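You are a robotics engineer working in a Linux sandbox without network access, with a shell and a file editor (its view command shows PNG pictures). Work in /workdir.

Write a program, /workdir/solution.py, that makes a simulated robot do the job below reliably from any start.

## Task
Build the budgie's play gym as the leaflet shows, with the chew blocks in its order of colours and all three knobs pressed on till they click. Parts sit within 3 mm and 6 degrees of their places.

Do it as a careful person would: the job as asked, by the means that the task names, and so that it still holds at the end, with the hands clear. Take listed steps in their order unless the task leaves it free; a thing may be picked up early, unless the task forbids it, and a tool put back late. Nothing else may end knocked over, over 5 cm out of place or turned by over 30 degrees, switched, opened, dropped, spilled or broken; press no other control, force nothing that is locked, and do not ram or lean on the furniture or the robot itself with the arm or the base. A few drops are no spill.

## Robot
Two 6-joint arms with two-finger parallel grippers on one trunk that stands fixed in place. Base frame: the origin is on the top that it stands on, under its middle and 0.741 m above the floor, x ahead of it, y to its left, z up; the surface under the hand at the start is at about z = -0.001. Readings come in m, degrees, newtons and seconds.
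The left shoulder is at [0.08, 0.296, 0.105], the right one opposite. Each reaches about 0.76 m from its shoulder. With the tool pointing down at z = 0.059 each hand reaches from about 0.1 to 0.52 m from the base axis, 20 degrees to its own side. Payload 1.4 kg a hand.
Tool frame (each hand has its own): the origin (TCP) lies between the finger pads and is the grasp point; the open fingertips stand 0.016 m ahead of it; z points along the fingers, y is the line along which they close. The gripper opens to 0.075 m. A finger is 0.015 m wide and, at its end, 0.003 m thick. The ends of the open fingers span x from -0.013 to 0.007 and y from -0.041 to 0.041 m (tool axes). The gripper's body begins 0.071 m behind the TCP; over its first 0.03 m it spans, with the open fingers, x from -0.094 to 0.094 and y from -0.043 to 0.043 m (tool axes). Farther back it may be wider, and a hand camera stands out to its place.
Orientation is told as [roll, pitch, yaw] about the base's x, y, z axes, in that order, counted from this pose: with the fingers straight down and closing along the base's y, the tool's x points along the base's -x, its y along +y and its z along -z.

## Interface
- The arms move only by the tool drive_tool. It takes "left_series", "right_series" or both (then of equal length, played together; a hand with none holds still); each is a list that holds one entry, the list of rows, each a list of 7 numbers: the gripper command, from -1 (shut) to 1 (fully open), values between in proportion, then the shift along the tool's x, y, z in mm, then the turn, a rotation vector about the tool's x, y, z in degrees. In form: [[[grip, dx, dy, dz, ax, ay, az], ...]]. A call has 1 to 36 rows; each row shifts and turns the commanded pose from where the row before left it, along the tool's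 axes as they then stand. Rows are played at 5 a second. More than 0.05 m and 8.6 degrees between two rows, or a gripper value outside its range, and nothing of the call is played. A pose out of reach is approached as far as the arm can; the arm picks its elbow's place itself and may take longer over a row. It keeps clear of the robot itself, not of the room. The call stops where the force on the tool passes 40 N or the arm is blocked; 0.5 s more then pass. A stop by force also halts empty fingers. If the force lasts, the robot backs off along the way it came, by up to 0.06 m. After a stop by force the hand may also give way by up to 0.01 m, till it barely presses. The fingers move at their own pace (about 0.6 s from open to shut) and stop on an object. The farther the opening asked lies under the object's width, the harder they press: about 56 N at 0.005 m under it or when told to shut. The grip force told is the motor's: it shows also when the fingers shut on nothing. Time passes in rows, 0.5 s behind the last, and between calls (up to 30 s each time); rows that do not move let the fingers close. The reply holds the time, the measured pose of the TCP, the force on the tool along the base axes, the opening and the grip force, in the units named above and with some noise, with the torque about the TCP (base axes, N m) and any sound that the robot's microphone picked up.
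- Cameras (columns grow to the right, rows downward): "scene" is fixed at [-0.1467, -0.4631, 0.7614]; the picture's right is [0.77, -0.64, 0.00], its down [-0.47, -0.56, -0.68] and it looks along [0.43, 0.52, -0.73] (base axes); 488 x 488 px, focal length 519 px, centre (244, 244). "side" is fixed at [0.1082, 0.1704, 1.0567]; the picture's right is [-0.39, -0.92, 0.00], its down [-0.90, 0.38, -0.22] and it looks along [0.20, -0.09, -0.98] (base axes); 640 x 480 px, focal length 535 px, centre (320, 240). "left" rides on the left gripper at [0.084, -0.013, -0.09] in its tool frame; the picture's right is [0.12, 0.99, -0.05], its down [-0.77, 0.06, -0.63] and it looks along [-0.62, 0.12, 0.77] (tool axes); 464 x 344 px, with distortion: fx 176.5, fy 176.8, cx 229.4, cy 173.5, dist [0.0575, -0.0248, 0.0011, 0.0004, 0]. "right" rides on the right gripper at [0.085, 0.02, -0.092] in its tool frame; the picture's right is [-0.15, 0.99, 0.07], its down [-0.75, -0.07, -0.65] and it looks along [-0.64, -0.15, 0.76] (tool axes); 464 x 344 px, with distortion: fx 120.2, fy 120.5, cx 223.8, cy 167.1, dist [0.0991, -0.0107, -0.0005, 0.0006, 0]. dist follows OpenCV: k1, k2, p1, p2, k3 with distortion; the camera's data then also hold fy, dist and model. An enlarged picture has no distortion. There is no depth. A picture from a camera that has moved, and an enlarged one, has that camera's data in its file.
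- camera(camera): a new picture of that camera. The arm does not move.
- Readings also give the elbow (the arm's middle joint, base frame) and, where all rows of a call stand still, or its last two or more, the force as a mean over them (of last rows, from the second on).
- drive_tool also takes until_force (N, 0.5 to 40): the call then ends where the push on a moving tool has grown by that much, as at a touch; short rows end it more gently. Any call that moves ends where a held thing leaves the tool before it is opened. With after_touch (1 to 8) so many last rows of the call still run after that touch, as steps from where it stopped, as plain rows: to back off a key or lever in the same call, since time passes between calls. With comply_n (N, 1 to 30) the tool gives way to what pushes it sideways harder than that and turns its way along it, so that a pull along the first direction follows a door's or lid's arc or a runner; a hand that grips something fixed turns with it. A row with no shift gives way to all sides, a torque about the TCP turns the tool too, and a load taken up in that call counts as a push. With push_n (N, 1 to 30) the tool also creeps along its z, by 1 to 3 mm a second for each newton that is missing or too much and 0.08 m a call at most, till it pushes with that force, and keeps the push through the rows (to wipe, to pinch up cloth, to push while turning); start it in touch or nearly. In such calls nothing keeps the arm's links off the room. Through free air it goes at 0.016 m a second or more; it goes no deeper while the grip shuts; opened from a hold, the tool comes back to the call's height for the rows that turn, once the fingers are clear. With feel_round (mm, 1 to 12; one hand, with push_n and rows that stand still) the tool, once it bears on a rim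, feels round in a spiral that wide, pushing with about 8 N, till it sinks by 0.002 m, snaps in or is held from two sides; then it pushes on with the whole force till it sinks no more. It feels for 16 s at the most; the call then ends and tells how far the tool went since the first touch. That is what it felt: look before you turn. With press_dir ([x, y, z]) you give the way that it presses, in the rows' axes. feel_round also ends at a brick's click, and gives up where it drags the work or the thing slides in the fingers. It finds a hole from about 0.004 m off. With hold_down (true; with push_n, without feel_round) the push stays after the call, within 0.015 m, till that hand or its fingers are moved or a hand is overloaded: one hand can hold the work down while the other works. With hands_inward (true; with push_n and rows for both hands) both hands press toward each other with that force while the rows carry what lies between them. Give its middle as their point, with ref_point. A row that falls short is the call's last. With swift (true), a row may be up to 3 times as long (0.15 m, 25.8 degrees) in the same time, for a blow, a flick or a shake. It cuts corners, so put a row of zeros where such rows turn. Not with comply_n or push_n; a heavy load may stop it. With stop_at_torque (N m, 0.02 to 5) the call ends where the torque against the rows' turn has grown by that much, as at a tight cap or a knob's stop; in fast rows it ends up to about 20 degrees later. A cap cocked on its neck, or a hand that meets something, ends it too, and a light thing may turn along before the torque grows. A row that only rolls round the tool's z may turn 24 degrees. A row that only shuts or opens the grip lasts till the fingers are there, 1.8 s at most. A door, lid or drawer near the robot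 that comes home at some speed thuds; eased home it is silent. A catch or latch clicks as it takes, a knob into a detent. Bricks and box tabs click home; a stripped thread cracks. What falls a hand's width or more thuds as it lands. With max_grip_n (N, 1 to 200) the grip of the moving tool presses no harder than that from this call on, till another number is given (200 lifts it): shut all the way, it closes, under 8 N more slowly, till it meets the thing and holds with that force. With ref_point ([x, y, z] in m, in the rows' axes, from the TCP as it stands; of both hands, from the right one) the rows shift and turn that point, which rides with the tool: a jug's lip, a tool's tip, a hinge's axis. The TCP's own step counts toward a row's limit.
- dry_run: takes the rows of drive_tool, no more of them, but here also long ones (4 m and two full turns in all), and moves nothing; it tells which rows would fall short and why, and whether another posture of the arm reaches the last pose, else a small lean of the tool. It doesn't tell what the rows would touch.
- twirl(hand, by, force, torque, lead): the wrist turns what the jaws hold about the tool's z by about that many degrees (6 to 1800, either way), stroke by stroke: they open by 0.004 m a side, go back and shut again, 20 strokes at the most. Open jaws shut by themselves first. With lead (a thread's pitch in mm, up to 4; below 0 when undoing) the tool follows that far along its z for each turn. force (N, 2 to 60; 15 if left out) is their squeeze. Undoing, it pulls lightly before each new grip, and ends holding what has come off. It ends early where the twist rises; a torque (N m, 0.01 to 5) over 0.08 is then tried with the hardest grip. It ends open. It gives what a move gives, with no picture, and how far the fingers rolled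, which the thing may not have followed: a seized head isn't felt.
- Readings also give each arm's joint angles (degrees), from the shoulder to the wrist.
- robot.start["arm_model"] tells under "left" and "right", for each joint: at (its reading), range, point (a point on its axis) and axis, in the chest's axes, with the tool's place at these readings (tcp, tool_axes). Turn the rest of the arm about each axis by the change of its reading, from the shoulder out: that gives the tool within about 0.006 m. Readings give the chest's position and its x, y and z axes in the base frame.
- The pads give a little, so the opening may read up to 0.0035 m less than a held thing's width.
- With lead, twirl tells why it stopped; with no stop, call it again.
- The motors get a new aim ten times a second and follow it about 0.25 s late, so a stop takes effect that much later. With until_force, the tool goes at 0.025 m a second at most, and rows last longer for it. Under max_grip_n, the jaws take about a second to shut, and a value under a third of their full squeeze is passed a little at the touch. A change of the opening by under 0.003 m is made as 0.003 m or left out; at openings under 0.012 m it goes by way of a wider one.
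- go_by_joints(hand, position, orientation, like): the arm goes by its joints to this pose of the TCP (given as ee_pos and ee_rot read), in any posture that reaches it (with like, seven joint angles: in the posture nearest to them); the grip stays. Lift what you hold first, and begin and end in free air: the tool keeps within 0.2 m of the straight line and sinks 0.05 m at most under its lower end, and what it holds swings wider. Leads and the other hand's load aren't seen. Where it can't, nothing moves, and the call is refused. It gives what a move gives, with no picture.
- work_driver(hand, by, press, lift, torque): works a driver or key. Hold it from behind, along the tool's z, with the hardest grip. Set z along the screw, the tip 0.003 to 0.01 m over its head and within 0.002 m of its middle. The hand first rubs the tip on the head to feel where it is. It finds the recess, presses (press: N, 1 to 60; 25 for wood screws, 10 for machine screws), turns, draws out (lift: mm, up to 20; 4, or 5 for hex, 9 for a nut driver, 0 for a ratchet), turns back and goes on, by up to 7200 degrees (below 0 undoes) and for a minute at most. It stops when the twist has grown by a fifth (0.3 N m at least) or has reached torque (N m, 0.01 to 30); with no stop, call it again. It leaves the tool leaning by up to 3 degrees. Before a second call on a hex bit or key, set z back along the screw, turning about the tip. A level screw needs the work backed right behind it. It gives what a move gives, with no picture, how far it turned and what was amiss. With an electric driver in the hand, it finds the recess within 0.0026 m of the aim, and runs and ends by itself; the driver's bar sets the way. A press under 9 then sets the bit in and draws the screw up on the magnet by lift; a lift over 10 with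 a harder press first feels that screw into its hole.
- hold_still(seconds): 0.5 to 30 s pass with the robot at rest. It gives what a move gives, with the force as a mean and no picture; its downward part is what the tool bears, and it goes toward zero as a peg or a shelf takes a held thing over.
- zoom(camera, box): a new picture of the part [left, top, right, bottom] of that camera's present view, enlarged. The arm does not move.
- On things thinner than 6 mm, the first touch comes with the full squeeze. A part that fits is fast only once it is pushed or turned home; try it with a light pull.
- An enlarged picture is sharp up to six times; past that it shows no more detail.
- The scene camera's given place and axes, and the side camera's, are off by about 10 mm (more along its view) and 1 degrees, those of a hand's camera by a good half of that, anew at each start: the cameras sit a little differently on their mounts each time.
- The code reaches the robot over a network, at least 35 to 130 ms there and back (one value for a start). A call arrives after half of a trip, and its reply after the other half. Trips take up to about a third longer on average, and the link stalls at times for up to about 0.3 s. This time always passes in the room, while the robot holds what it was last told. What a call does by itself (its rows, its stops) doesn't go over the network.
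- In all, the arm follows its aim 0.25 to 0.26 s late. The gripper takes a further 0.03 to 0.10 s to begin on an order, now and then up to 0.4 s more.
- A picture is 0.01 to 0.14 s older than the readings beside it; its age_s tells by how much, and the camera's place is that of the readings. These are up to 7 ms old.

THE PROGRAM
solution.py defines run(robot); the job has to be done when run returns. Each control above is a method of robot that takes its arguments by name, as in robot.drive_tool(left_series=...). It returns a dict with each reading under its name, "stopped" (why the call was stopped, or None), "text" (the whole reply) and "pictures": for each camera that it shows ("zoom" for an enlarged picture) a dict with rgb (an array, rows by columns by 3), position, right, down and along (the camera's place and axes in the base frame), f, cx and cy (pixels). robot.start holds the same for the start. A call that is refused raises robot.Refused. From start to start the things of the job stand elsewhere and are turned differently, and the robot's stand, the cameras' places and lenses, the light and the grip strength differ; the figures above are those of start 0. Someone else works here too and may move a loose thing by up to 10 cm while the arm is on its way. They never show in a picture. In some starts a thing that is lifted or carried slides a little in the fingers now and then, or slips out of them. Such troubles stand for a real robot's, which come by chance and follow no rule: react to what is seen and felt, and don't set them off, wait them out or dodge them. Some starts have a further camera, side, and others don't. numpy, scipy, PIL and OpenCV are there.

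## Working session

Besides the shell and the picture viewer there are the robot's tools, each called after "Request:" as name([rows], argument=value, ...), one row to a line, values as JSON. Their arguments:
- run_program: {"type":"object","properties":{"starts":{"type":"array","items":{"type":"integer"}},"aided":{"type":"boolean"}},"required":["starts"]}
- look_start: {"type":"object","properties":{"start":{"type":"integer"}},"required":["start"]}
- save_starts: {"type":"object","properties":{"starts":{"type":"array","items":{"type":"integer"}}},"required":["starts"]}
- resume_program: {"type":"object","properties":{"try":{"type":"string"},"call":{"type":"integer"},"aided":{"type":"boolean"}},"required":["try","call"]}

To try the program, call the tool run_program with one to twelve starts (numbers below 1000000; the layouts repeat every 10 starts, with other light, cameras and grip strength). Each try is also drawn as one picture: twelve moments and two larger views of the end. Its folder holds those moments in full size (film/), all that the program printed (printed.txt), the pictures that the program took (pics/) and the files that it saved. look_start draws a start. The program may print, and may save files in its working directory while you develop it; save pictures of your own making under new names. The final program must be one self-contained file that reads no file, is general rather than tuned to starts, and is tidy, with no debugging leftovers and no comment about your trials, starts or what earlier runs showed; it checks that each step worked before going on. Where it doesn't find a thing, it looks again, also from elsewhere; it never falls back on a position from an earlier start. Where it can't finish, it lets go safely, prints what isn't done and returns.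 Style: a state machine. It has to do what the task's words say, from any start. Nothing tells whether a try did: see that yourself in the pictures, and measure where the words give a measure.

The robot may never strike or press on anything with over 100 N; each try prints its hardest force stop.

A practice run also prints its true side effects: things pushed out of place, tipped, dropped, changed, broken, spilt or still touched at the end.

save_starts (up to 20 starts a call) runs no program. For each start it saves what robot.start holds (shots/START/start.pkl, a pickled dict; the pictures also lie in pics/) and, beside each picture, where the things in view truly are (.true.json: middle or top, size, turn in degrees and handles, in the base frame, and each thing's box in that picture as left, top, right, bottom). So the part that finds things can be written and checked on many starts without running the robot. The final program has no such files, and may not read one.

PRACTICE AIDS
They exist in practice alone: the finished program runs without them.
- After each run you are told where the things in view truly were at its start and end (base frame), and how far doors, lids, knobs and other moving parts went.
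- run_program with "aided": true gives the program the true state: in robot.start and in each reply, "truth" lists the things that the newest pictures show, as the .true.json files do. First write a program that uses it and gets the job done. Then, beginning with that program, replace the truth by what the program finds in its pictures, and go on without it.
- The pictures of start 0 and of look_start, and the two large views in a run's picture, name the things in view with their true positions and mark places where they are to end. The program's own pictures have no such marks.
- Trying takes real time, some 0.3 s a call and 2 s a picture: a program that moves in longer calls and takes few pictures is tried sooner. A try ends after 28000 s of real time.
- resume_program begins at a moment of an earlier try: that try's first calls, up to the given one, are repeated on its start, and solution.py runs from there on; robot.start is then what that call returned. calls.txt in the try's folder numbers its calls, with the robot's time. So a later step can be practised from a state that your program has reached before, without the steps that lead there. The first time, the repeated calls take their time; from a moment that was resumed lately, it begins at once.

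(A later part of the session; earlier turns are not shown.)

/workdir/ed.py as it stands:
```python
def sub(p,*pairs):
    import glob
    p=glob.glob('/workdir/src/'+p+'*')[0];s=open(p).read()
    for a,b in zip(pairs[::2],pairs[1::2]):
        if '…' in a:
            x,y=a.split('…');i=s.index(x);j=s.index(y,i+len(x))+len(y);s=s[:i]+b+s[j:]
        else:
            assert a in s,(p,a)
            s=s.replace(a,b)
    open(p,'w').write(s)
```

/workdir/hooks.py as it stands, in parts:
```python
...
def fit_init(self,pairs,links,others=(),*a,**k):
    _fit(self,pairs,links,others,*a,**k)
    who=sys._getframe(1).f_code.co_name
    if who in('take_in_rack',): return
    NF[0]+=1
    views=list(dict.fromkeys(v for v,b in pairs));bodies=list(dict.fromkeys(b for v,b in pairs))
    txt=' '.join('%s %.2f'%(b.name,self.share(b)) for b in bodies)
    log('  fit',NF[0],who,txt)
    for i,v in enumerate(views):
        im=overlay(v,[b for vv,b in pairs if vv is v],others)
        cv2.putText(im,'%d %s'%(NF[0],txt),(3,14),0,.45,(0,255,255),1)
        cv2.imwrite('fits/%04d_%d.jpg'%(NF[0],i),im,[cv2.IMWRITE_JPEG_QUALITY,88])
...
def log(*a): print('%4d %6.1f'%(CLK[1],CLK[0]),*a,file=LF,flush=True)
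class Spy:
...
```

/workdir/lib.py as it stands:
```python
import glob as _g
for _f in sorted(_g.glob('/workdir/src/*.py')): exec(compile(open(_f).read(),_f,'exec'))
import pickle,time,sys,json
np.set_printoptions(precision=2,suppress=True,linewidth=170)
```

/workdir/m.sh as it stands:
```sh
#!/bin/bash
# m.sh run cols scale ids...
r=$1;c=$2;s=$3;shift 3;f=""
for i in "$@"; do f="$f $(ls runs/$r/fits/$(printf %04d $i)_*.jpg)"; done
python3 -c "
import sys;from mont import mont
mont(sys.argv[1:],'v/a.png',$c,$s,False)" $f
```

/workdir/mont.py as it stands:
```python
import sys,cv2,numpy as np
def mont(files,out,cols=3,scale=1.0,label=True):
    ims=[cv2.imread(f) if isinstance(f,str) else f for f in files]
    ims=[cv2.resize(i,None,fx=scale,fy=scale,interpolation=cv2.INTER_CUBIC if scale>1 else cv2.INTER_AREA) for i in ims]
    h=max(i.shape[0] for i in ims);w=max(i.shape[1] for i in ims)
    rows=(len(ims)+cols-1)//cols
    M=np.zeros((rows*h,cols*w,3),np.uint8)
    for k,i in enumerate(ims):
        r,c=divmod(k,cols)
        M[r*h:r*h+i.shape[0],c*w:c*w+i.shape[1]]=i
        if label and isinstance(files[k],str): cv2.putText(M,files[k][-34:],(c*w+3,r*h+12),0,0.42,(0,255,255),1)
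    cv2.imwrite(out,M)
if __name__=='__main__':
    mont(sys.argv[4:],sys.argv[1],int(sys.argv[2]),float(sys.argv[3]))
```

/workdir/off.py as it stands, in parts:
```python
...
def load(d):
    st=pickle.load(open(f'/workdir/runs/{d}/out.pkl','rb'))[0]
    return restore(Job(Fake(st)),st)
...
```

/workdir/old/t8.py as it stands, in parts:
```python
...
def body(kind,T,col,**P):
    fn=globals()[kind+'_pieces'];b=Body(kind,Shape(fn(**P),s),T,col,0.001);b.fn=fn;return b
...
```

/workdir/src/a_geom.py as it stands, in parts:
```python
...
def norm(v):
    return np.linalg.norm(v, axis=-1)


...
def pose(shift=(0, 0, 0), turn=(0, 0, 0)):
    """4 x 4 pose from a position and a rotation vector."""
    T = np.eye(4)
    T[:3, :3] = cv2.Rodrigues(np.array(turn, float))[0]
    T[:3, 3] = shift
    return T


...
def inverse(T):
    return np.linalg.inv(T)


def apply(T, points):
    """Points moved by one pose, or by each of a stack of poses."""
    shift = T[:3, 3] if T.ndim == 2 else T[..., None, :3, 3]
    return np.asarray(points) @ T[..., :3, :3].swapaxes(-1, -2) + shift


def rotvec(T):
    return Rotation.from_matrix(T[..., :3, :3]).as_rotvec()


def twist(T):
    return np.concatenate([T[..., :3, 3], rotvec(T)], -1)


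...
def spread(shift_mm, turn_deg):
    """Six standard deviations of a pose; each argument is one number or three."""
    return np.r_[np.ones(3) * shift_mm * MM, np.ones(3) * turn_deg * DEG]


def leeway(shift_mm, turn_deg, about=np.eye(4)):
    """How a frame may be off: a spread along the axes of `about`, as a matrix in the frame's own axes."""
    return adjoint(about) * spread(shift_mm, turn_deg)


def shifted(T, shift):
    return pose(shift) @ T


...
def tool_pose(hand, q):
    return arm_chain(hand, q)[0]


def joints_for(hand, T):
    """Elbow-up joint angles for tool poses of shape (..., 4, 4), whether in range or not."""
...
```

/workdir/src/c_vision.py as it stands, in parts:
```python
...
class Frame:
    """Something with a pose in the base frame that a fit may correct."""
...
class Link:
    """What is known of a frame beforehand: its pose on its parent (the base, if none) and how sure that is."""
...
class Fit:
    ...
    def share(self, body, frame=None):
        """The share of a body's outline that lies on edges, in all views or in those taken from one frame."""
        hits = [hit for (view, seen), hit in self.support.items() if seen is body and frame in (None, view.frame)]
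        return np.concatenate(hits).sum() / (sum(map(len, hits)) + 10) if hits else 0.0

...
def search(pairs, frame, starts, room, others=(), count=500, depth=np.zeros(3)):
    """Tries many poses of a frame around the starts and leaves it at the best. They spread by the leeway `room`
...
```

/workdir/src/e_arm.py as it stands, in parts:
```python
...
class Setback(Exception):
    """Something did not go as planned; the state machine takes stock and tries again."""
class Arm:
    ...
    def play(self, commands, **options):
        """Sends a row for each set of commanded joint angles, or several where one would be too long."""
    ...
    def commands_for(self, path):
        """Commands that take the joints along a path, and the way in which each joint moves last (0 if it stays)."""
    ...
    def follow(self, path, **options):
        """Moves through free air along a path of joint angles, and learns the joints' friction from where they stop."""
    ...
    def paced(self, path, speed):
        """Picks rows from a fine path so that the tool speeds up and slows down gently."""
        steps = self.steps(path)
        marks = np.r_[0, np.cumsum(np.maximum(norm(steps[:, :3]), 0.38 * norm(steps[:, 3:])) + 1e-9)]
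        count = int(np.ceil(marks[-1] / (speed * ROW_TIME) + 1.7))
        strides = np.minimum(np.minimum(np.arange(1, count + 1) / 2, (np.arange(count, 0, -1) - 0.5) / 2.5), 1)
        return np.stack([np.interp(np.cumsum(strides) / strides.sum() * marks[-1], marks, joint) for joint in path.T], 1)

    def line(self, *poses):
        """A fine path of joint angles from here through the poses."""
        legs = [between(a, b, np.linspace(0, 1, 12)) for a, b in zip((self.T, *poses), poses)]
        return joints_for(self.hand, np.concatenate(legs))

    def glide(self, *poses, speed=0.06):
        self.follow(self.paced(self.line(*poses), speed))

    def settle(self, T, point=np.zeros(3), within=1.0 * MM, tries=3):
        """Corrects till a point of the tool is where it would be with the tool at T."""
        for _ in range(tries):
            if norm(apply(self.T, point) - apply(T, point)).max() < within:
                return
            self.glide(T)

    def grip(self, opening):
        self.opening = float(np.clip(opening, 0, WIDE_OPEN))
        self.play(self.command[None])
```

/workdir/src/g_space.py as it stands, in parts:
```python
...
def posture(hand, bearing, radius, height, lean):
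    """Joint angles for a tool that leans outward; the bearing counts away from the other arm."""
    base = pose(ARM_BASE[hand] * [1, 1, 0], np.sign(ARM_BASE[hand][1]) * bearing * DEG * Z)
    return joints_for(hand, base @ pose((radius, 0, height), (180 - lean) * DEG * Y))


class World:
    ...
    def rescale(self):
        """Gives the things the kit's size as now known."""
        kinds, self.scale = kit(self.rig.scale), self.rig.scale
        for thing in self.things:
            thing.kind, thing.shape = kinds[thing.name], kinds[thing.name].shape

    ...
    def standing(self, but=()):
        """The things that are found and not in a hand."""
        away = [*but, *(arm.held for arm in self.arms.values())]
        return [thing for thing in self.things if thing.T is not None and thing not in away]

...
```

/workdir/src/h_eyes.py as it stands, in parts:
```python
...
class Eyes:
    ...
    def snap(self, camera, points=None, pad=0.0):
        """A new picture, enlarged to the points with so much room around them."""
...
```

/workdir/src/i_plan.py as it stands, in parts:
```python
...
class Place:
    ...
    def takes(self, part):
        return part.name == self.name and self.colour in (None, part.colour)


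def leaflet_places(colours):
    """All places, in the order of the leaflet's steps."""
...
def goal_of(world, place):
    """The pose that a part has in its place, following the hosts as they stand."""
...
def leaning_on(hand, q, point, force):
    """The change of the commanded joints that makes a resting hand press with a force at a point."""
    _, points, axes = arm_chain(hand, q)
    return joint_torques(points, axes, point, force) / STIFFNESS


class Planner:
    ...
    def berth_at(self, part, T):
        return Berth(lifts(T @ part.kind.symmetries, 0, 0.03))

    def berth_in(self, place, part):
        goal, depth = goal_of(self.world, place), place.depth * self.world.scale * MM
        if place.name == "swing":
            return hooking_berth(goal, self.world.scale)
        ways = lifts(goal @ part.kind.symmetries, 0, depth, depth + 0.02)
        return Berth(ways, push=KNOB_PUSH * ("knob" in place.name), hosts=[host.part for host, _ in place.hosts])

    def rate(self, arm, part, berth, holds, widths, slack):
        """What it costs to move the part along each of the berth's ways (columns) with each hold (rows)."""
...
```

View /workdir/v/a.png

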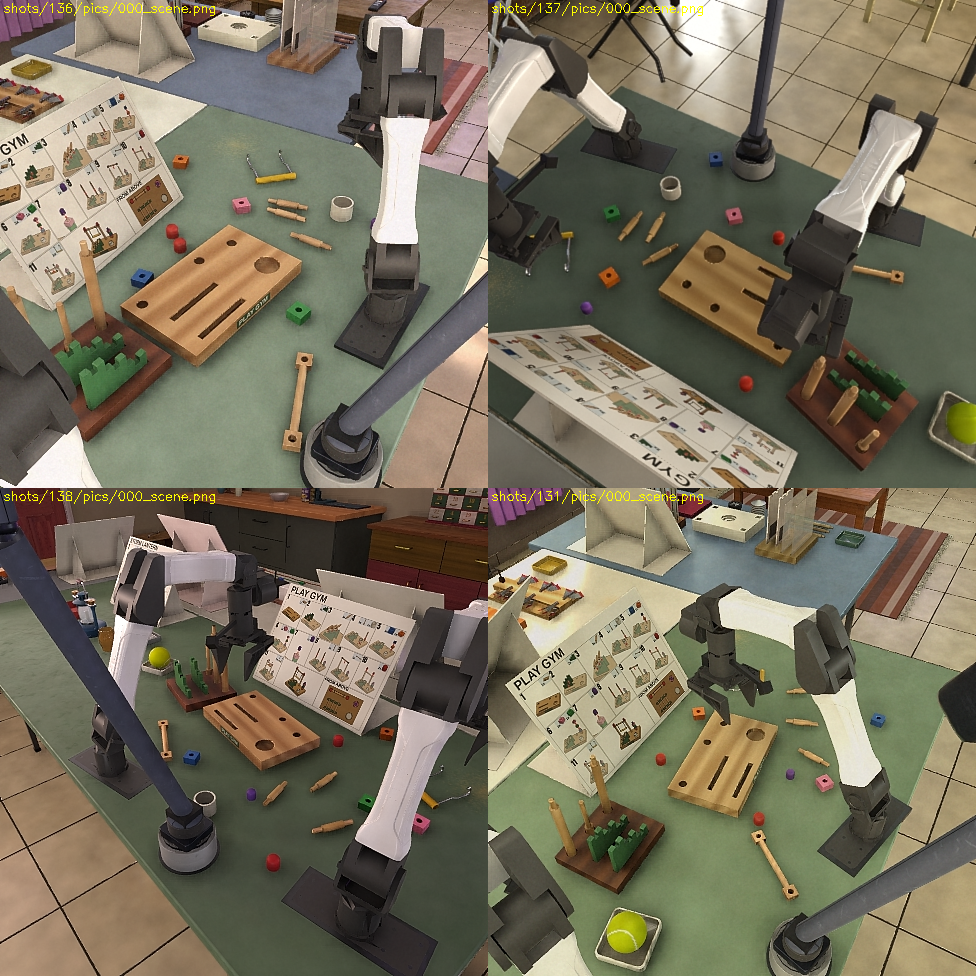

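```bash
cd /workdir && python3 - <<'E'
from ed import sub
sub('f',"LEANS = (-30, -15, 0, 10, 20, 30, 40)\nSTEEP_LEANS = (-60, -45, 50, 60, 75)","LEANS = (-33, -22, -11, 0, 10, 20, 30, 38, 45)\nSTEEP_LEANS = (-60, -45, 53, 62, 75)",
"(-60, -30, -15, 0, 15, 30, 40, 50, 60, 75, 90)","(-60, -30, -15, 0, 10, 20, 30, 40, 50, 60, 75, 90)",
"    def __init__(self, scale, pieces, patch, symmetries=(UPRIGHT,), rests=(UPRIGHT,), grips=(), anchor=None, mark=None):\n",
"    def __init__(self, scale, pieces, patch, symmetries=(UPRIGHT,), rests=(UPRIGHT,), grips=(), anchor=None, mark=None):\n",
"BLOCK_COLOURS =",'''# How loosely a part sits where it belongs.
PLAY = {"ladder side": leeway(0.4, (1.5, 0.2, 0.3)), "rung": leeway((0.6, 0.6, 2), 0.7), "block": leeway(0.5, (0.5, 0.5, 6)),
        "beam": leeway((1.5, 1.5, 0.5), (2, 0.3, 1)), "swing": leeway((2, 4, 1), (3, 0.5, 0.7))}
SNUG = leeway((0.3, 0.3, 0.5), 0.6)
BLOCK_COLOURS =''')
sub('h',"""        for body, T in zip(group, best[1]):
            body.T, body.base = T, None if T is None or body is rack else rack
        return rack.T is not None
""","""        for body, T in zip(group, best[1]):
            body.T = T
        for part in group[1:] if rack.T is not None else ():
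            part.base, part.seat = rack, Link(part, leeway((1.5, 1.5, 0.5), 1), rack)
""")
E
cat > src/j_gauge.py <<'E'


# ---------------------------------------------------------------- measuring at close range

def levelled(T, z):
    return pose((*T[:2, 3], z), np.arctan2(T[1, 0], T[0, 0]) * Z)


def level_frame(body, point):
    """Level axes at a point, told in a body's frame."""
    return inverse(body.T) @ pose(point)


class Gauge:
    """Measures with a hand's camera. The tool's pose counts as exact, so things end where they lie as seen from it."""

    def __init__(self, eyes):
        self.eyes, self.world = eyes, eyes.world

    def loose(self, arm, part, off):
        """Measures a part that lies by itself, about `off` millimetres from where it is thought to be."""
        view, others = self.eyes.snap(arm.hand, part.box, (10 + 2 * off) * MM), self.world.standing()
        level = level_frame(part, part.middle)
        search([(view, part)], part, [part.T], leeway((off, off, off / 3), (0, 0, off * (len(part.kind.symmetries) != 24)), level), others)
        return Fit([(view, part)], [Link(part, leeway(2, (0.4, 0.4, 2), level))], others).share(part) > FOUND

    def hold(self, arm):
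        """Measures how the part sits in the fingers, even if it has slid."""
        part, others = arm.held, self.world.standing()
        view, in_tool = self.eyes.snap(arm.hand, part.box, 0.02), inverse(arm.hold)
        best = (FOUND, None)
        for slide, swing in ((1.5, 2), (6, 10), (12, 30)):
            search([(view, part)], part, [arm.T @ arm.hold], leeway((slide, 0.3, slide), (1, swing, 1), in_tool), others)
            fit = Fit([(view, part)], [Link(part, leeway((1.5, 0.4, 1.5), 2, in_tool))], others)
            best = max(best, (fit.share(part) - slide / 200, part.T), key=lambda entry: entry[0])
            if best[0] > 0.8:
                break
        if best[1] is not None:
            arm.hold = inverse(arm.T) @ best[1]
        part.T = arm.T @ arm.hold
        return best[1] is not None

    def group(self, arm, base, points, off=0):
        """Measures the board or the rack, all that it carries and the part in the hand, most closely near the points."""
        world, held = self.world, [arm.held] if arm.held else []
        views = [self.eyes.snap(arm.hand, base.box, 0.02), self.eyes.snap(arm.hand, points, 0.015)]
        riders, level, others = world.riders(base), level_frame(base, np.mean(points, 0)), world.standing() + held
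        links = [Link(base, leeway((3, 3, 2), (0.5, 0.5, 1), level), mean=levelled(base.T, world.rig.table))]
        if off:
            search([(views[0], body) for body in (base, *riders)], base, [base.T], leeway((off, off, 2), (0.4, 0.4, off / 3), level), others, 300)
            links[0].mean = levelled(base.T, world.rig.table)
        for part in held:
            part.T = arm.T @ arm.hold
            links.append(Link(part, leeway((1.5, 0.4, 1.5), 1.5, inverse(arm.hold))))
        fit = Fit(list(itertools.product(views, (base, *riders, *held))), links + [part.seat for part in riders], others, (0.6, 0.3, 0.1, 0))
        for part in held:
            arm.hold = inverse(arm.T) @ part.T
        return fit
E
cat > src/k_fitter.py <<'E'


# ---------------------------------------------------------------- handling parts

HOVER = 0.005


class Fitter:
    def __init__(self, gauge, planner):
        self.gauge, self.planner, self.world = gauge, planner, gauge.world

    def sight(self, arm, part, off):
        """Measures a part that is about to be picked up."""
        if part.base:
            return self.gauge.group(arm, part.base, part.box, off).share(part) > FOUND
        return self.gauge.loose(arm, part, off)

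    def pick(self, plan):
        arm, part = plan.arm, plan.part
        to_tool, back = inverse(plan.hold), pose(-STANDOFF * Z)
        arm.grip(plan.grip.width + PICK_SLACK)
        self.world.go(arm, joints_for(arm.hand, part.T @ to_tool @ back))
        was=part.T
        if not self.sight(arm, part, 6):
            part.T = None
            raise Setback(f"the {part.name} is not where it was")
        log('  moved',twist(inverse(was)@part.T)/spread(1,1))
        arm.glide(part.T @ to_tool @ pose(-0.8 * STANDOFF * Z), part.T @ to_tool)
        log('  at grip',twist(inverse(part.T@to_tool)@arm.T)/spread(1,1))
        was=part.T
        if not self.sight(arm, part, 1.5):
            part.T = None
            raise Setback(f"the {part.name} is not where it was")
        log('  moved',twist(inverse(was)@part.T)/spread(1,1))
        arm.settle(part.T @ to_tool, within=1.2 * MM)
        log('  settled',twist(inverse(part.T@to_tool)@arm.T)/spread(1,1))
        arm.grip(0)
        log('  width %.1f of %.1f'%(arm.width*1e3,plan.grip.width*1e3),arm.reply[arm.hand+'_grip_force'])
        arm.held, arm.hold, part.base, part.seat = part, plan.hold, None, None
        arm.glide(shifted(arm.T, 0.03 * Z))
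        ok=self.gauge.hold(arm)
        log('  hold',ok,twist(arm.hold@to_tool)/spread(1,1))

    def way_for(self, arm, berth):
        costs = self.planner.rate(arm, arm.held, berth, arm.hold[None], np.array([arm.width]), RELEASE_SLACK)[0]
        if not np.isfinite(costs).any():
            raise Setback("the part can't be put there as it is held")
        return costs.argmin()

    def look(self, arm, place, off=0):
        mouth = shifted(goal_of(self.world, place), place.depth * self.world.scale * MM * Z)
        points = apply(mouth, arm.held.shape.box)
        points[:, 2] = np.minimum(points[:, 2], points[:, 2].min() + 0.03)
        return self.gauge.group(arm, self.world.board, points, off)

    def error(self, arm, place, k):
        goal = self.planner.berth_in(place, arm.held).ways[k, 0]
        return np.r_[arm.held.T[:3, 3] - goal[:3, 3], rotvec(arm.held.T @ inverse(goal))]

    def insert(self, arm, place):
        world, part = self.world, arm.held
        k = self.way_for(arm, self.planner.berth_in(place, part))
        depth = place.depth * world.scale * MM
        def tool(height):
            return shifted(self.planner.berth_in(place, part).ways[k, 0], height * Z) @ inverse(arm.hold)
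        world.go(arm, joints_for(arm.hand, tool(depth + 0.02)))
        self.gauge.hold(arm)
        self.look(arm, place, 4)
        log('  far',self.error(arm,place,k)/spread(1,1))
        for _ in range(5):
            arm.glide(tool(depth + HOVER))
            log('  read',self.error(arm,place,k)/spread(1,1))
            self.look(arm, place)
            error = self.error(arm, place, k)
            log('  seen',error/spread(1,1));truth_check(arm,place)
            if norm(error[:2]) < 0.7 * MM and norm(error[3:]) < 0.8 * DEG:
                break
        arm.play(arm.commands_for(arm.paced(arm.line(tool(depth - 0.005)), 0.03))[0])
        log('  entered',self.error(arm,place,k)/spread(1,1),arm.reply[arm.hand+'_contact_force'])
        self.look(arm, place)
        log('  seen',self.error(arm,place,k)/spread(1,1));truth_check(arm,place)
        commands = arm.commands_for(arm.paced(arm.line(tool(0)), 0.04))[0]
        arm.play(commands)
        log('  down',self.error(arm,place,k)/spread(1,1),arm.reply[arm.hand+'_contact_force'])
        for force in (4,) if 'knob' not in place.name else (4,10,16,22,28,34):
            lean = leaning_on(arm.hand, arm.q, part.middle, -force * Z)
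            arm.play(np.linspace(arm.command, commands[-1] + lean, 4)[1:])
            log('  pushed',force,self.error(arm,place,k)/spread(1,1),arm.reply[arm.hand+'_contact_force'],arm.reply.get('sound'))
            if 'click' in arm.reply['text']: log(arm.reply['text']);break
        arm.play(np.linspace(arm.command, arm.reading + arm.sag, 4)[1:])
        self.look(arm, place)
        log('  relaxed',self.error(arm,place,k)/spread(1,1));truth_check(arm,place)
        goal = self.planner.berth_in(place, part).ways[k, 0]
        self.let_go(arm)
        host = place.hosts[0][0].part if len(place.hosts) == 1 else world.board
        part.base, part.seat = world.board, Link(part, leeway(3, 3), host, inverse(host.T) @ goal)
        self.gauge.group(arm, world.board, part.box)
        goal = self.planner.berth_in(place, part).ways[k, 0]
        log('  sits',np.r_[part.T[:3, 3] - goal[:3, 3], rotvec(part.T @ inverse(goal))]/spread(1,1))
        part.seat.leeway, place.part = PLAY.get(part.name, SNUG), part

    def let_go(self, arm):
        arm.held = None
        arm.grip(arm.width + RELEASE_SLACK + 0.002)
        arm.glide(arm.T @ pose(-STANDOFF * Z))

    def put_down(self, arm, T):
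        part = arm.held
        berth = self.planner.berth_at(part, T)
        way = berth.ways[self.way_for(arm, berth)]
        self.world.go(arm, joints_for(arm.hand, way[-1] @ inverse(arm.hold)))
        self.gauge.hold(arm)
        arm.glide(way[0] @ inverse(arm.hold))
        self.let_go(arm)
        part.T = way[0]
E
cat >> hooks.py <<'E'
def restore(job,st):
    job.rig.known=st['known'];job.rig.sightings=st['sightings'];job.world.rescale();w=job.world
    for t,(n,c,T,b,*more) in zip(w.things,st['things']):
        t.T=T;t.base=None if b is None else w.things[b]
    for t,(n,c,T,b,*more) in zip(w.things,st['things']):
        if t.base: t.seat=Link(t,more[0][0],w.things[more[0][1]],more[0][2]) if more else Link(t,leeway((1.5,1.5,.5),1),t.base)
    for h,a in job.arms.items(): a.__dict__.update(st['arms'][h])
    job.eyes.lenses=st['lenses'];job.eyes.fixed=[c for c in FIXED_CAMERAS if c in st['lenses']];job.eyes.frames={c:Frame(None) for c in st['lenses']};job.__dict__.update(st['job'])
    return job
E
cat > solution.py <<'E'
exec(open('/workdir/lib.py').read());exec(open('/workdir/hooks.py').read())
def truth_check(arm,place): pass
def run(robot):
    print(os.getcwd(),robot.start.keys(),robot.start.get('pictures',{}).keys())
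    st=pickle.load(open('/workdir/runs/016_start133/out.pkl','rb'))[0]
    spy=Spy(robot);spy.start.update(robot.hold_still(seconds=0.5));spy.start['pictures']=st['lenses']
    job=restore(Job(spy),st);w=job.world;P=Planner(w);F=Fitter(Gauge(job.eyes),P)
    places=leaflet_places(job.order)
    for pl in places[:3]:
        plan=min((P.plan(p,P.berth_in(pl,p),0) for p in w.parts if pl.takes(p) and p.base is not w.board),key=lambda p:p.cost)
        log('PLACE',pl.name,plan.arm.hand,plan.cost)
        F.pick(plan);F.insert(plan.arm,pl)
    print(robot.zoom(camera='scene',box=[0,0,400,400]).get('truth'))
E
tail -3 runs/016_start133/calls.txt
```

```text
116 197.1 s zoom
117 197.5 s zoom
118 197.9 s zoom
```

Request:
resume_program(try="016_start133", call=118, aided=true)

```text
start 133: the program crashed; ended at 280 s after 78 calls; force stops 0; side effects: the hand isn't clear of gym side0; picture: runs/017_start133/film.png
truly, at the start (base frame, m): play gym board middle [0.349, 0.093, 0.007], turned -106.0 degrees; swing post middle [0.55, 0.273, 0.099], turned -58.0 degrees; swing post middle [0.567, 0.334, 0.099], turned 131.0 degrees; top beam middle [0.329, 0.441, -0.003], turned 154.0 degrees; yellow swing middle [0.379, -0.319, 0.001], turned -123.0 degrees; ladder side middle [0.511, 0.35, 0.048], turned 75.0 degrees; ladder side middle [0.46, 0.364, 0.048], turned 75.0 degrees; ladder rung middle [0.161, 0.037, -0.002], turned -90.0 degrees; ladder rung middle [0.293, -0.122, -0.002], turned -106.0 degrees; ladder rung middle [0.287, -0.186, -0.002], turned -93.0 degrees; chew post middle [0.584, 0.396, 0.059], turned 7.0 degrees; blue chew block middle [0.181, 0.112, 0.0], turned 104.0 degrees; orange chew block middle [0.24, -0.318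, 0.0], turned 58.0 degrees; green chew block middle [0.299, -0.253, 0.0], turned -96.0 degrees; pink chew block middle [0.49, 0.062, 0.0], turned -105.0 degrees; treat cup middle [0.514, 0.152, 0.009], turned 24.0 degrees
truly, at the end (base frame, m): play gym board middle [0.349, 0.093, 0.007], turned -106.0 degrees; swing post middle [0.55, 0.282, 0.099], turned -58.0 degrees; swing post middle [0.567, 0.334, 0.099], turned 131.0 degrees; top beam middle [0.329, 0.441, -0.003], turned 154.0 degrees; yellow swing middle [0.379, -0.319, 0.001], turned -123.0 degrees; ladder side middle [0.301, 0.168, 0.054], turned -106.0 degrees; ladder side middle [0.361, 0.15, 0.054], turned -106.0 degrees; ladder rung middle [0.161, 0.037, -0.002], turned -90.0 degrees; ladder rung middle [0.293, -0.122, -0.002], turned -106.0 degrees; ladder rung middle [0.287, -0.186, -0.002], turned -93.0 degrees; chew post middle [0.584, 0.396, 0.059], turned 7.0 degrees; blue chew block middle [0.181, 0.112, 0.0], turned 104.0 degrees; orange chew block middle [0.24, -0.318, 0.0], turned 58.0 degrees; green chew block middle [0.299, -0.253, 0.0], turned -96.0 degrees; pink chew block middle [0.49, 0.062, 0.0], turned -105.0 degrees; treat cup middle [0.514, 0.152, 0.009], turned 24.0 degrees
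/workdir/runs/017_start133 dict_keys(['stopped', 'text', 'clock', 'left_ee_pos', 'left_ee_rot', 'left_contact_force', 'left_moment', 'left_width', 'left_grip_force', 'left_joint angles', 'left_elbow', 'right_ee_pos', 'right_ee_rot', 'right_contact_force', 'right_moment', 'right_width', 'right_grip_force', 'right_joint angles', 'right_elbow', 'chest position', 'chest axes', '4.28 times; it has an f, cx and cy of its own', 'truth', 'pictures', 'arm_model']) dict_keys(['zoom'])
Traceback (most recent call last):
  File "solution.py", line 12, in run
    F.pick(plan);F.insert(plan.arm,pl)
    ~~~~~~^^^^^^
  File "/workdir/src/k_fitter.py", line 22, in pick
    self.world.go(arm, joints_for(arm.hand, part.T @ to_tool @ back))
    ~~~~~~~~~~~~~^^^^^^^^^^^^^^^^^^^^^^^^^^^^^^^^^^^^^^^^^^^^^^^^^^^^
  File "/workdir/src/g_space.py", line 109, in go
    self.travel(arm, goal, speed)
    ~~~~~~~~~~~^^^^^^^^^^^^^^^^^^
  File "/workdir/src/g_space.py", line 102, in travel
    arm.follow(arm.paced(self.route(arm, goal), speed))
                         ~~~~~~~~~~^^^^^^^^^^^
  File "/workdir/src/g_space.py", line 98, in route
    raise Setback("there is no clear way for the arm")
<run_path>.Setback: there is no clear way for the arm
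```

```bash
cd /workdir && sed -i "s/txt=' '.join('%s %.2f'%(b.name,self.share(b)) for b in bodies)/txt=' '.join('%s%.0f'%(b.name.split()[-1][:2],100*self.share(b)) for b in bodies)/" hooks.py; cut -c1-150 runs/017_start133/log.txt | sed 's/ladder //g;s/swing post/p/g;s/chew post/c/g;s/  */ /g'
```

```text
 0 0.0 PLACE side left 1.11548290746489
 4 207.1 fit 1 group rack 0.77 side 0.74 side 0.75 p 0.00 p 0.89 c 0.82
 4 207.1 moved [-3.23 -0.13 -1.52 0.02 -0.05 0.05]
 5 209.6 at grip [ 2.37 -0.02 -0.35 -0.04 0.25 0.41]
 7 209.6 fit 2 group rack 0.76 side 0.71 side 0.75 p 0.00 p 0.85 c 0.77
 7 209.6 moved [ 2.09 1.06 -0.37 -0.04 0.21 0.18]
 10 214.1 settled [ 0.85 -0.73 -0.62 0.1 0.16 0.12]
 11 215.0 width 9.9 of 10.4 60.3
 13 216.8 fit 3 hold side 0.78
 13 216.8 fit 4 hold side 0.77
 13 216.8 fit 5 hold side 0.80
 13 216.8 hold True [-1.17 -0.03 -0.52 -0.09 -0.88 0.19]
 15 225.4 fit 6 hold side 0.58
 15 225.4 fit 7 hold side 0.59
 15 225.4 fit 8 hold side 0.67
 17 225.4 fit 9 group board 0.96 side 0.72
 17 225.4 far [-0.63 2.33 32.59 0.45 0.28 -0.17]
 18 227.5 read [-0.71 0.74 18.37 0.23 0.09 0.21]
 20 227.5 fit 10 group board 0.96 side 0.79
 20 227.5 seen [-0.77 0.62 17.45 0.89 -0.15 0.16]
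 21 229.1 read [-0.74 -0.32 16.98 0.09 0.06 -0. ]
 23 229.1 fit 11 group board 0.96 side 0.74
 23 229.1 seen [-2.24 -2.71 15.74 0.2 0.1 -0.21]
 24 230.8 read [-0.2 -1.22 17.9 -0.03 -0.09 -0.17]
 26 230.8 fit 12 group board 0.89 side 0.78
 26 230.8 seen [-0.13 -1.26 17.52 0.21 0.08 -0.27]
 27 232.2 read [-1.58 -0.49 15.82 -0.07 0.13 -0.13]
 29 232.2 fit 13 group board 0.96 side 0.81
 29 232.2 seen [-1.13 -0.71 15.75 -0.11 0.03 -0.11]
 30 233.6 read [ 1.6 -1.09 19.67 -0.07 -0.33 -0.17]
 32 233.6 fit 14 group board 0.92 side 0.80
 32 233.6 seen [ 1.86 -1.31 20.18 -0.08 -0.35 -0.32]
 33 235.2 entered [ 0.24 0.46 9.42 0.25 -0.23 0.42] [1.9, -2.2, 5.4]
 35 235.2 fit 15 group board 0.92 side 0.74
 35 235.2 seen [ 0.4 0.66 9.43 0.16 -0.38 0.48]
 36 236.7 down [-0.24 -1.13 0.27 -0.19 -0.15 -0.26] [-0.7, -1.2, 3.0]
 37 237.9 pushed 4 [-0.62 -1.01 -1.55 -0.19 0.14 -0.17] [-1.5, -0.8, 6.1] None
 40 239.1 fit 16 group board 0.96 side 0.76
 40 239.1 relaxed [ 0.21 0.6 -1.3 0.65 -0.37 0.17]
 44 242.0 fit 17 group board 0.96 side 0.80
 44 242.0 sits [ 0.44 3.36 1.27 1.74 -0.69 0.32]
 44 242.0 PLACE side left 2.5153637647820344
 48 248.0 fit 18 group rack 0.94 side 0.78 p 0.00 p 0.96 c 0.90
 48 248.0 moved [ 1.79 -0.75 0.1 -0.09 -0.54 -0.09]
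 49 250.5 at grip [-0.37 0.43 0.59 -0.02 -0.14 0.3 ]
 51 250.5 fit 19 group rack 0.92 side 0.76 p 0.00 p 0.91 c 0.91
 51 250.5 moved [-0.25 -0.45 -0.13 -0.26 0.26 0.16]
 51 250.5 settled [0.04 0.06 0.33 0.15 0.24 0.52]
 52 252.2 width 9.9 of 10.4 59.7
 54 253.9 fit 20 hold side 0.72
 54 253.9 fit 21 hold side 0.71
 54 253.9 fit 22 hold side 0.73
 54 253.9 hold True [-0.61 -0. -0.27 0.3 -0.49 -0.3 ]
 56 263.9 fit 23 hold side 0.71
 56 263.9 fit 24 hold side 0.72
 56 263.9 fit 25 hold side 0.72
 58 263.9 fit 26 group board 0.88 side 0.82 side 0.74
 58 263.9 far [ 2.59 -0.03 31.86 -0.04 -0.73 -0.36]
 59 266.1 read [ 1.97 -0.01 16.58 0.09 -0.13 0.1 ]
 61 266.1 fit 27 group board 0.93 side 0.81 side 0.67
 61 266.1 seen [ 2.57 0.09 17.92 0.19 0.76 -0.09]
 62 267.7 read [-0.09 0.82 14.47 0.29 0.66 0.23]
 64 267.7 fit 28 group board 0.92 side 0.84 side 0.71
 64 267.7 seen [-0.33 0.46 13.93 0.14 0.63 0.22]
 65 269.2 entered [ 1.06 0.44 11.52 -0.03 -0.69 0.12] [4.7, -0.6, 2.3]
 67 269.2 fit 29 group board 0.93 side 0.81 side 0.67
 67 269.2 seen [ 0.83 0.38 11.5 -0.01 -0.73 0.18]
 68 270.8 down [ 0.76 0.33 1.18 0. -0.34 0.06] [0.3, -0.9, 2.5]
 69 272.0 pushed 4 [ 0.7 0.53 0.67 -0.12 -0.39 0.1 ] [1.5, -0.9, 9.5] None
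 72 273.2 fit 30 group board 0.92 side 0.81 side 0.66
 72 273.2 relaxed [ 1.01 0.28 1.49 -0.14 -0.58 0.17]
 76 276.3 fit 31 group board 0.91 side 0.74 side 0.82
 76 276.3 sits [ 0.25 -0.19 0.1 -0.15 -0.11 0.08]
 76 276.3 PLACE rung left 2.022281825419845
```

View /workdir/runs/017_start133/film.png

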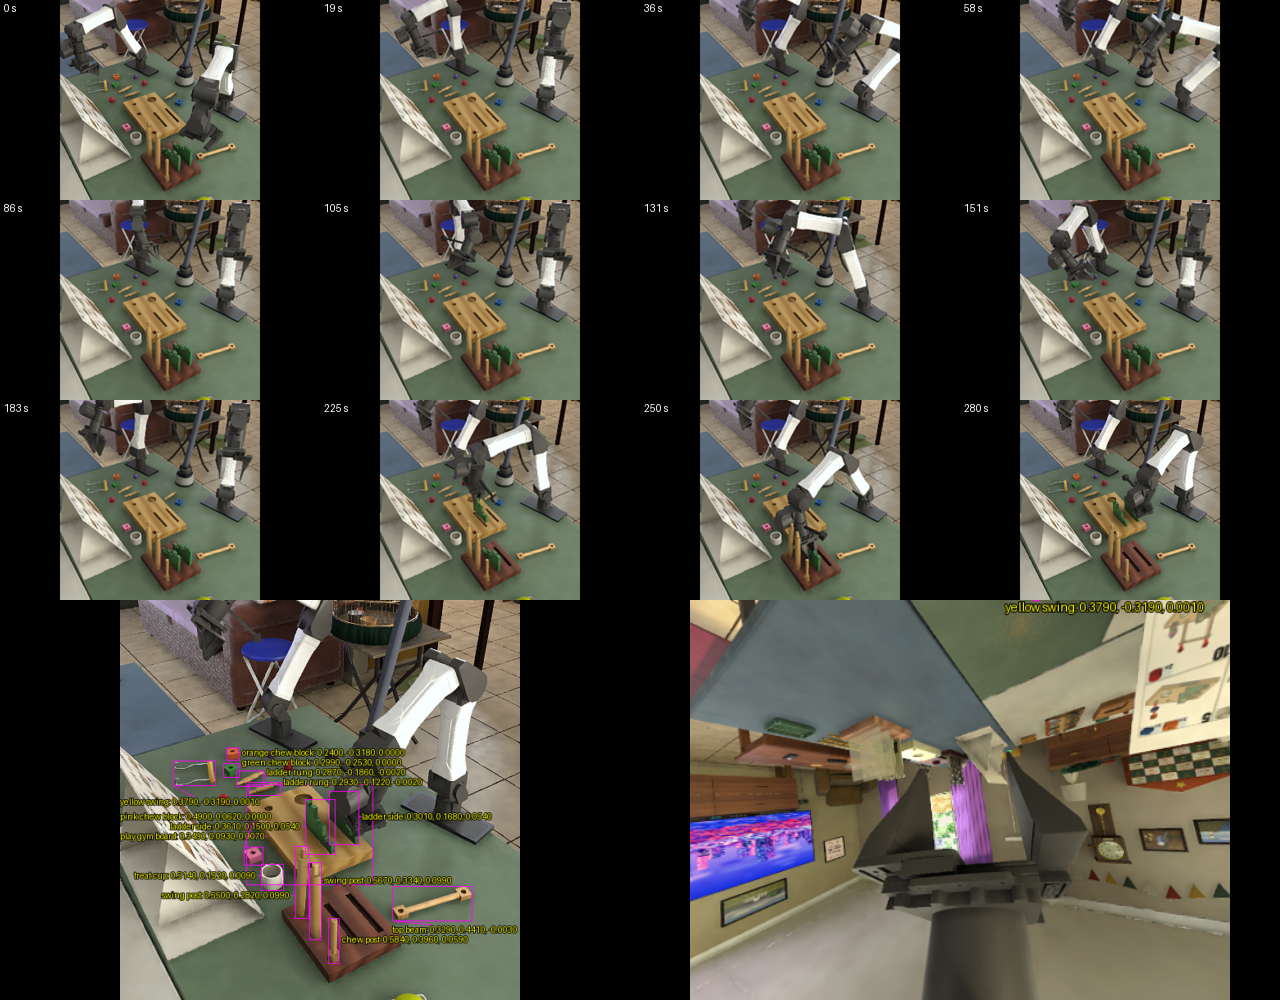

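```bash
cd /workdir && ./m.sh 017_start133 3 0.9 1 6 11 17 19
```

```text
(no output)
```

View /workdir/v/a.png

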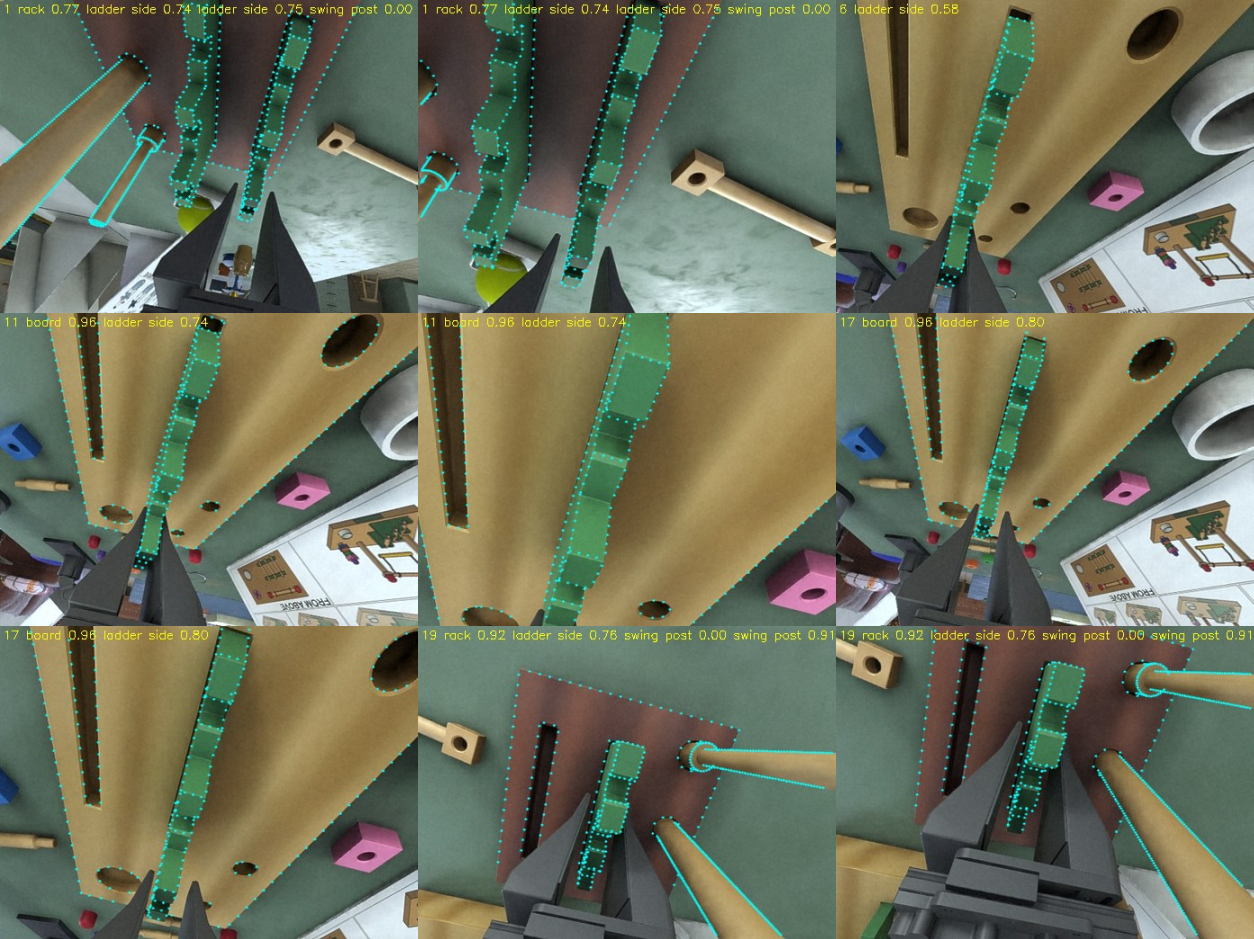

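```bash
cd /workdir && python3 mont.py v/a.png 2 1.6 runs/017_start133/fits/0011_1.jpg runs/017_start133/fits/0017_1.jpg runs/017_start133/fits/0027_1.jpg runs/017_start133/fits/0031_1.jpg; ls runs/017_start133/pics | tail -5; python3 -c "
import json;print(json.load(open('/workdir/shots/133/pics/000_scene.true.json')))" | cut -c1-700
```

```text
219_zoom.png
222_zoom.json
222_zoom.png
223_zoom.json
223_zoom.png
{'time_s': 0.0, 'things': [{'name': 'play gym board', 'centre': [0.349, 0.093, 0.007], 'size': [0.296, 0.18, 0.032], 'yaw': -106.0, 'tilt': 0, 'foot_top_z': [-0.009, 0.023], 'box': [154, 225, 308, 349]}, {'name': 'swing post', 'centre': [0.55, 0.273, 0.099], 'size': [0.019, 0.019, 0.203], 'yaw': -58.0, 'tilt': 0, 'foot_top_z': [-0.003, 0.201], 'box': [210, 295, 225, 388]}, {'name': 'swing post', 'centre': [0.567, 0.334, 0.099], 'size': [0.019, 0.019, 0.203], 'yaw': 131.0, 'tilt': 0, 'foot_top_z': [-0.003, 0.201], 'box': [231, 320, 245, 414]}, {'name': 'top beam', 'centre': [0.329, 0.441, -0.003], 'size': [0.174, 0.025, 0.013], 'yaw': 154.0, 'tilt': 0, 'foot_top_z': [-0.009, 0.004], 'box': [3
```

View /workdir/v/a.png

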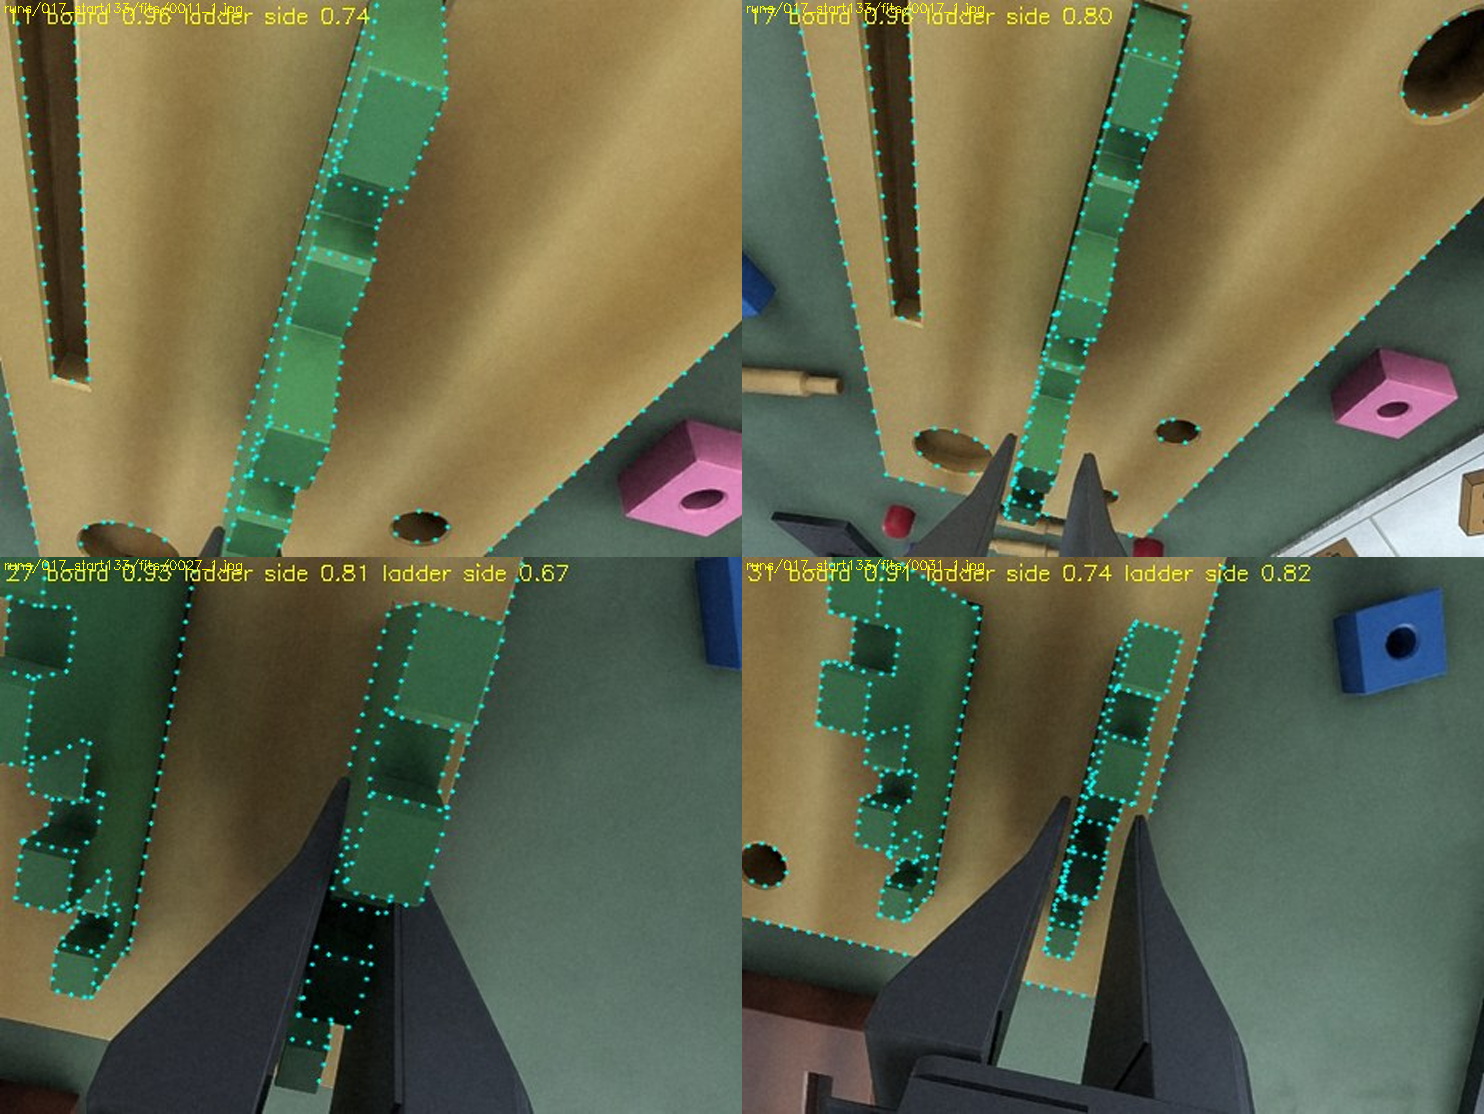

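```bash
cd /workdir && cp solution.py dev_resume.py && cat > solution.py <<'E'
exec(open('/workdir/lib.py').read());exec(open('/workdir/hooks.py').read())
def run(robot):
    job=Job(Spy(robot));arm=job.arms['right'];R=np.random.default_rng(1);D={}
    q0=posture('right',10,0.32,0.15,25)
    arm.follow(arm.paced(np.linspace(arm.q,q0,30),0.15))
    def rec(k,t): D.setdefault(k,[]).append((t,arm.command,arm.reading))
    for i in range(20):
        t=q0+R.normal(size=6)*0.25*DEG;arm.follow(arm.paced(np.linspace(arm.q,t,10),0.06));rec('plain',t)
    for i in range(12):
        t=q0+R.normal(size=6)*0.25*DEG;off=np.array([1.3,1.3,1.6,2.4,2.4,2.4])*DEG
        arm.play(t+np.array([-.6,-1,-1,-.7,-.4,-.2,-.07,0,0])[:,None]*off);rec('runup',t)
    for name,seq in (('dith5',[1,-.9,.8,-.7,.6,-.5,.4,-.3,.2,-.1,0]),('dith2',[.7,.7,-.6,-.6,.5,.5,-.42,-.42,.35,.35,-.3,-.3,.25,.25,-.2,-.2,0])):
      for i in range(12):
        t=q0+R.normal(size=6)*0.25*DEG;off=np.array([1.3,1.6,2,2.4,2.4,2.4])*DEG
        arm.play(t+np.array(seq)[:,None]*off);rec(name,t)
    for s in (1,-1,1):
      for i in range(22):
        arm.play(arm.command[None]+s*np.array([.06,.09,.1,.1,.1,.1])*DEG);rec('creep',q0)
    pickle.dump(D,open('out.pkl','wb'))
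    for k in ('plain','runup','dith5','dith2'):
        t,c,r=np.array(D[k]).transpose(1,0,2);e=tool_pose('right',r)[:,:3,3]-tool_pose('right',t)[:,:3,3]
        print(k,(r-t).mean(0)/DEG,(r-t).std(0)/DEG,e.std(0)*1e3)
E
```

```text
(no output)
```

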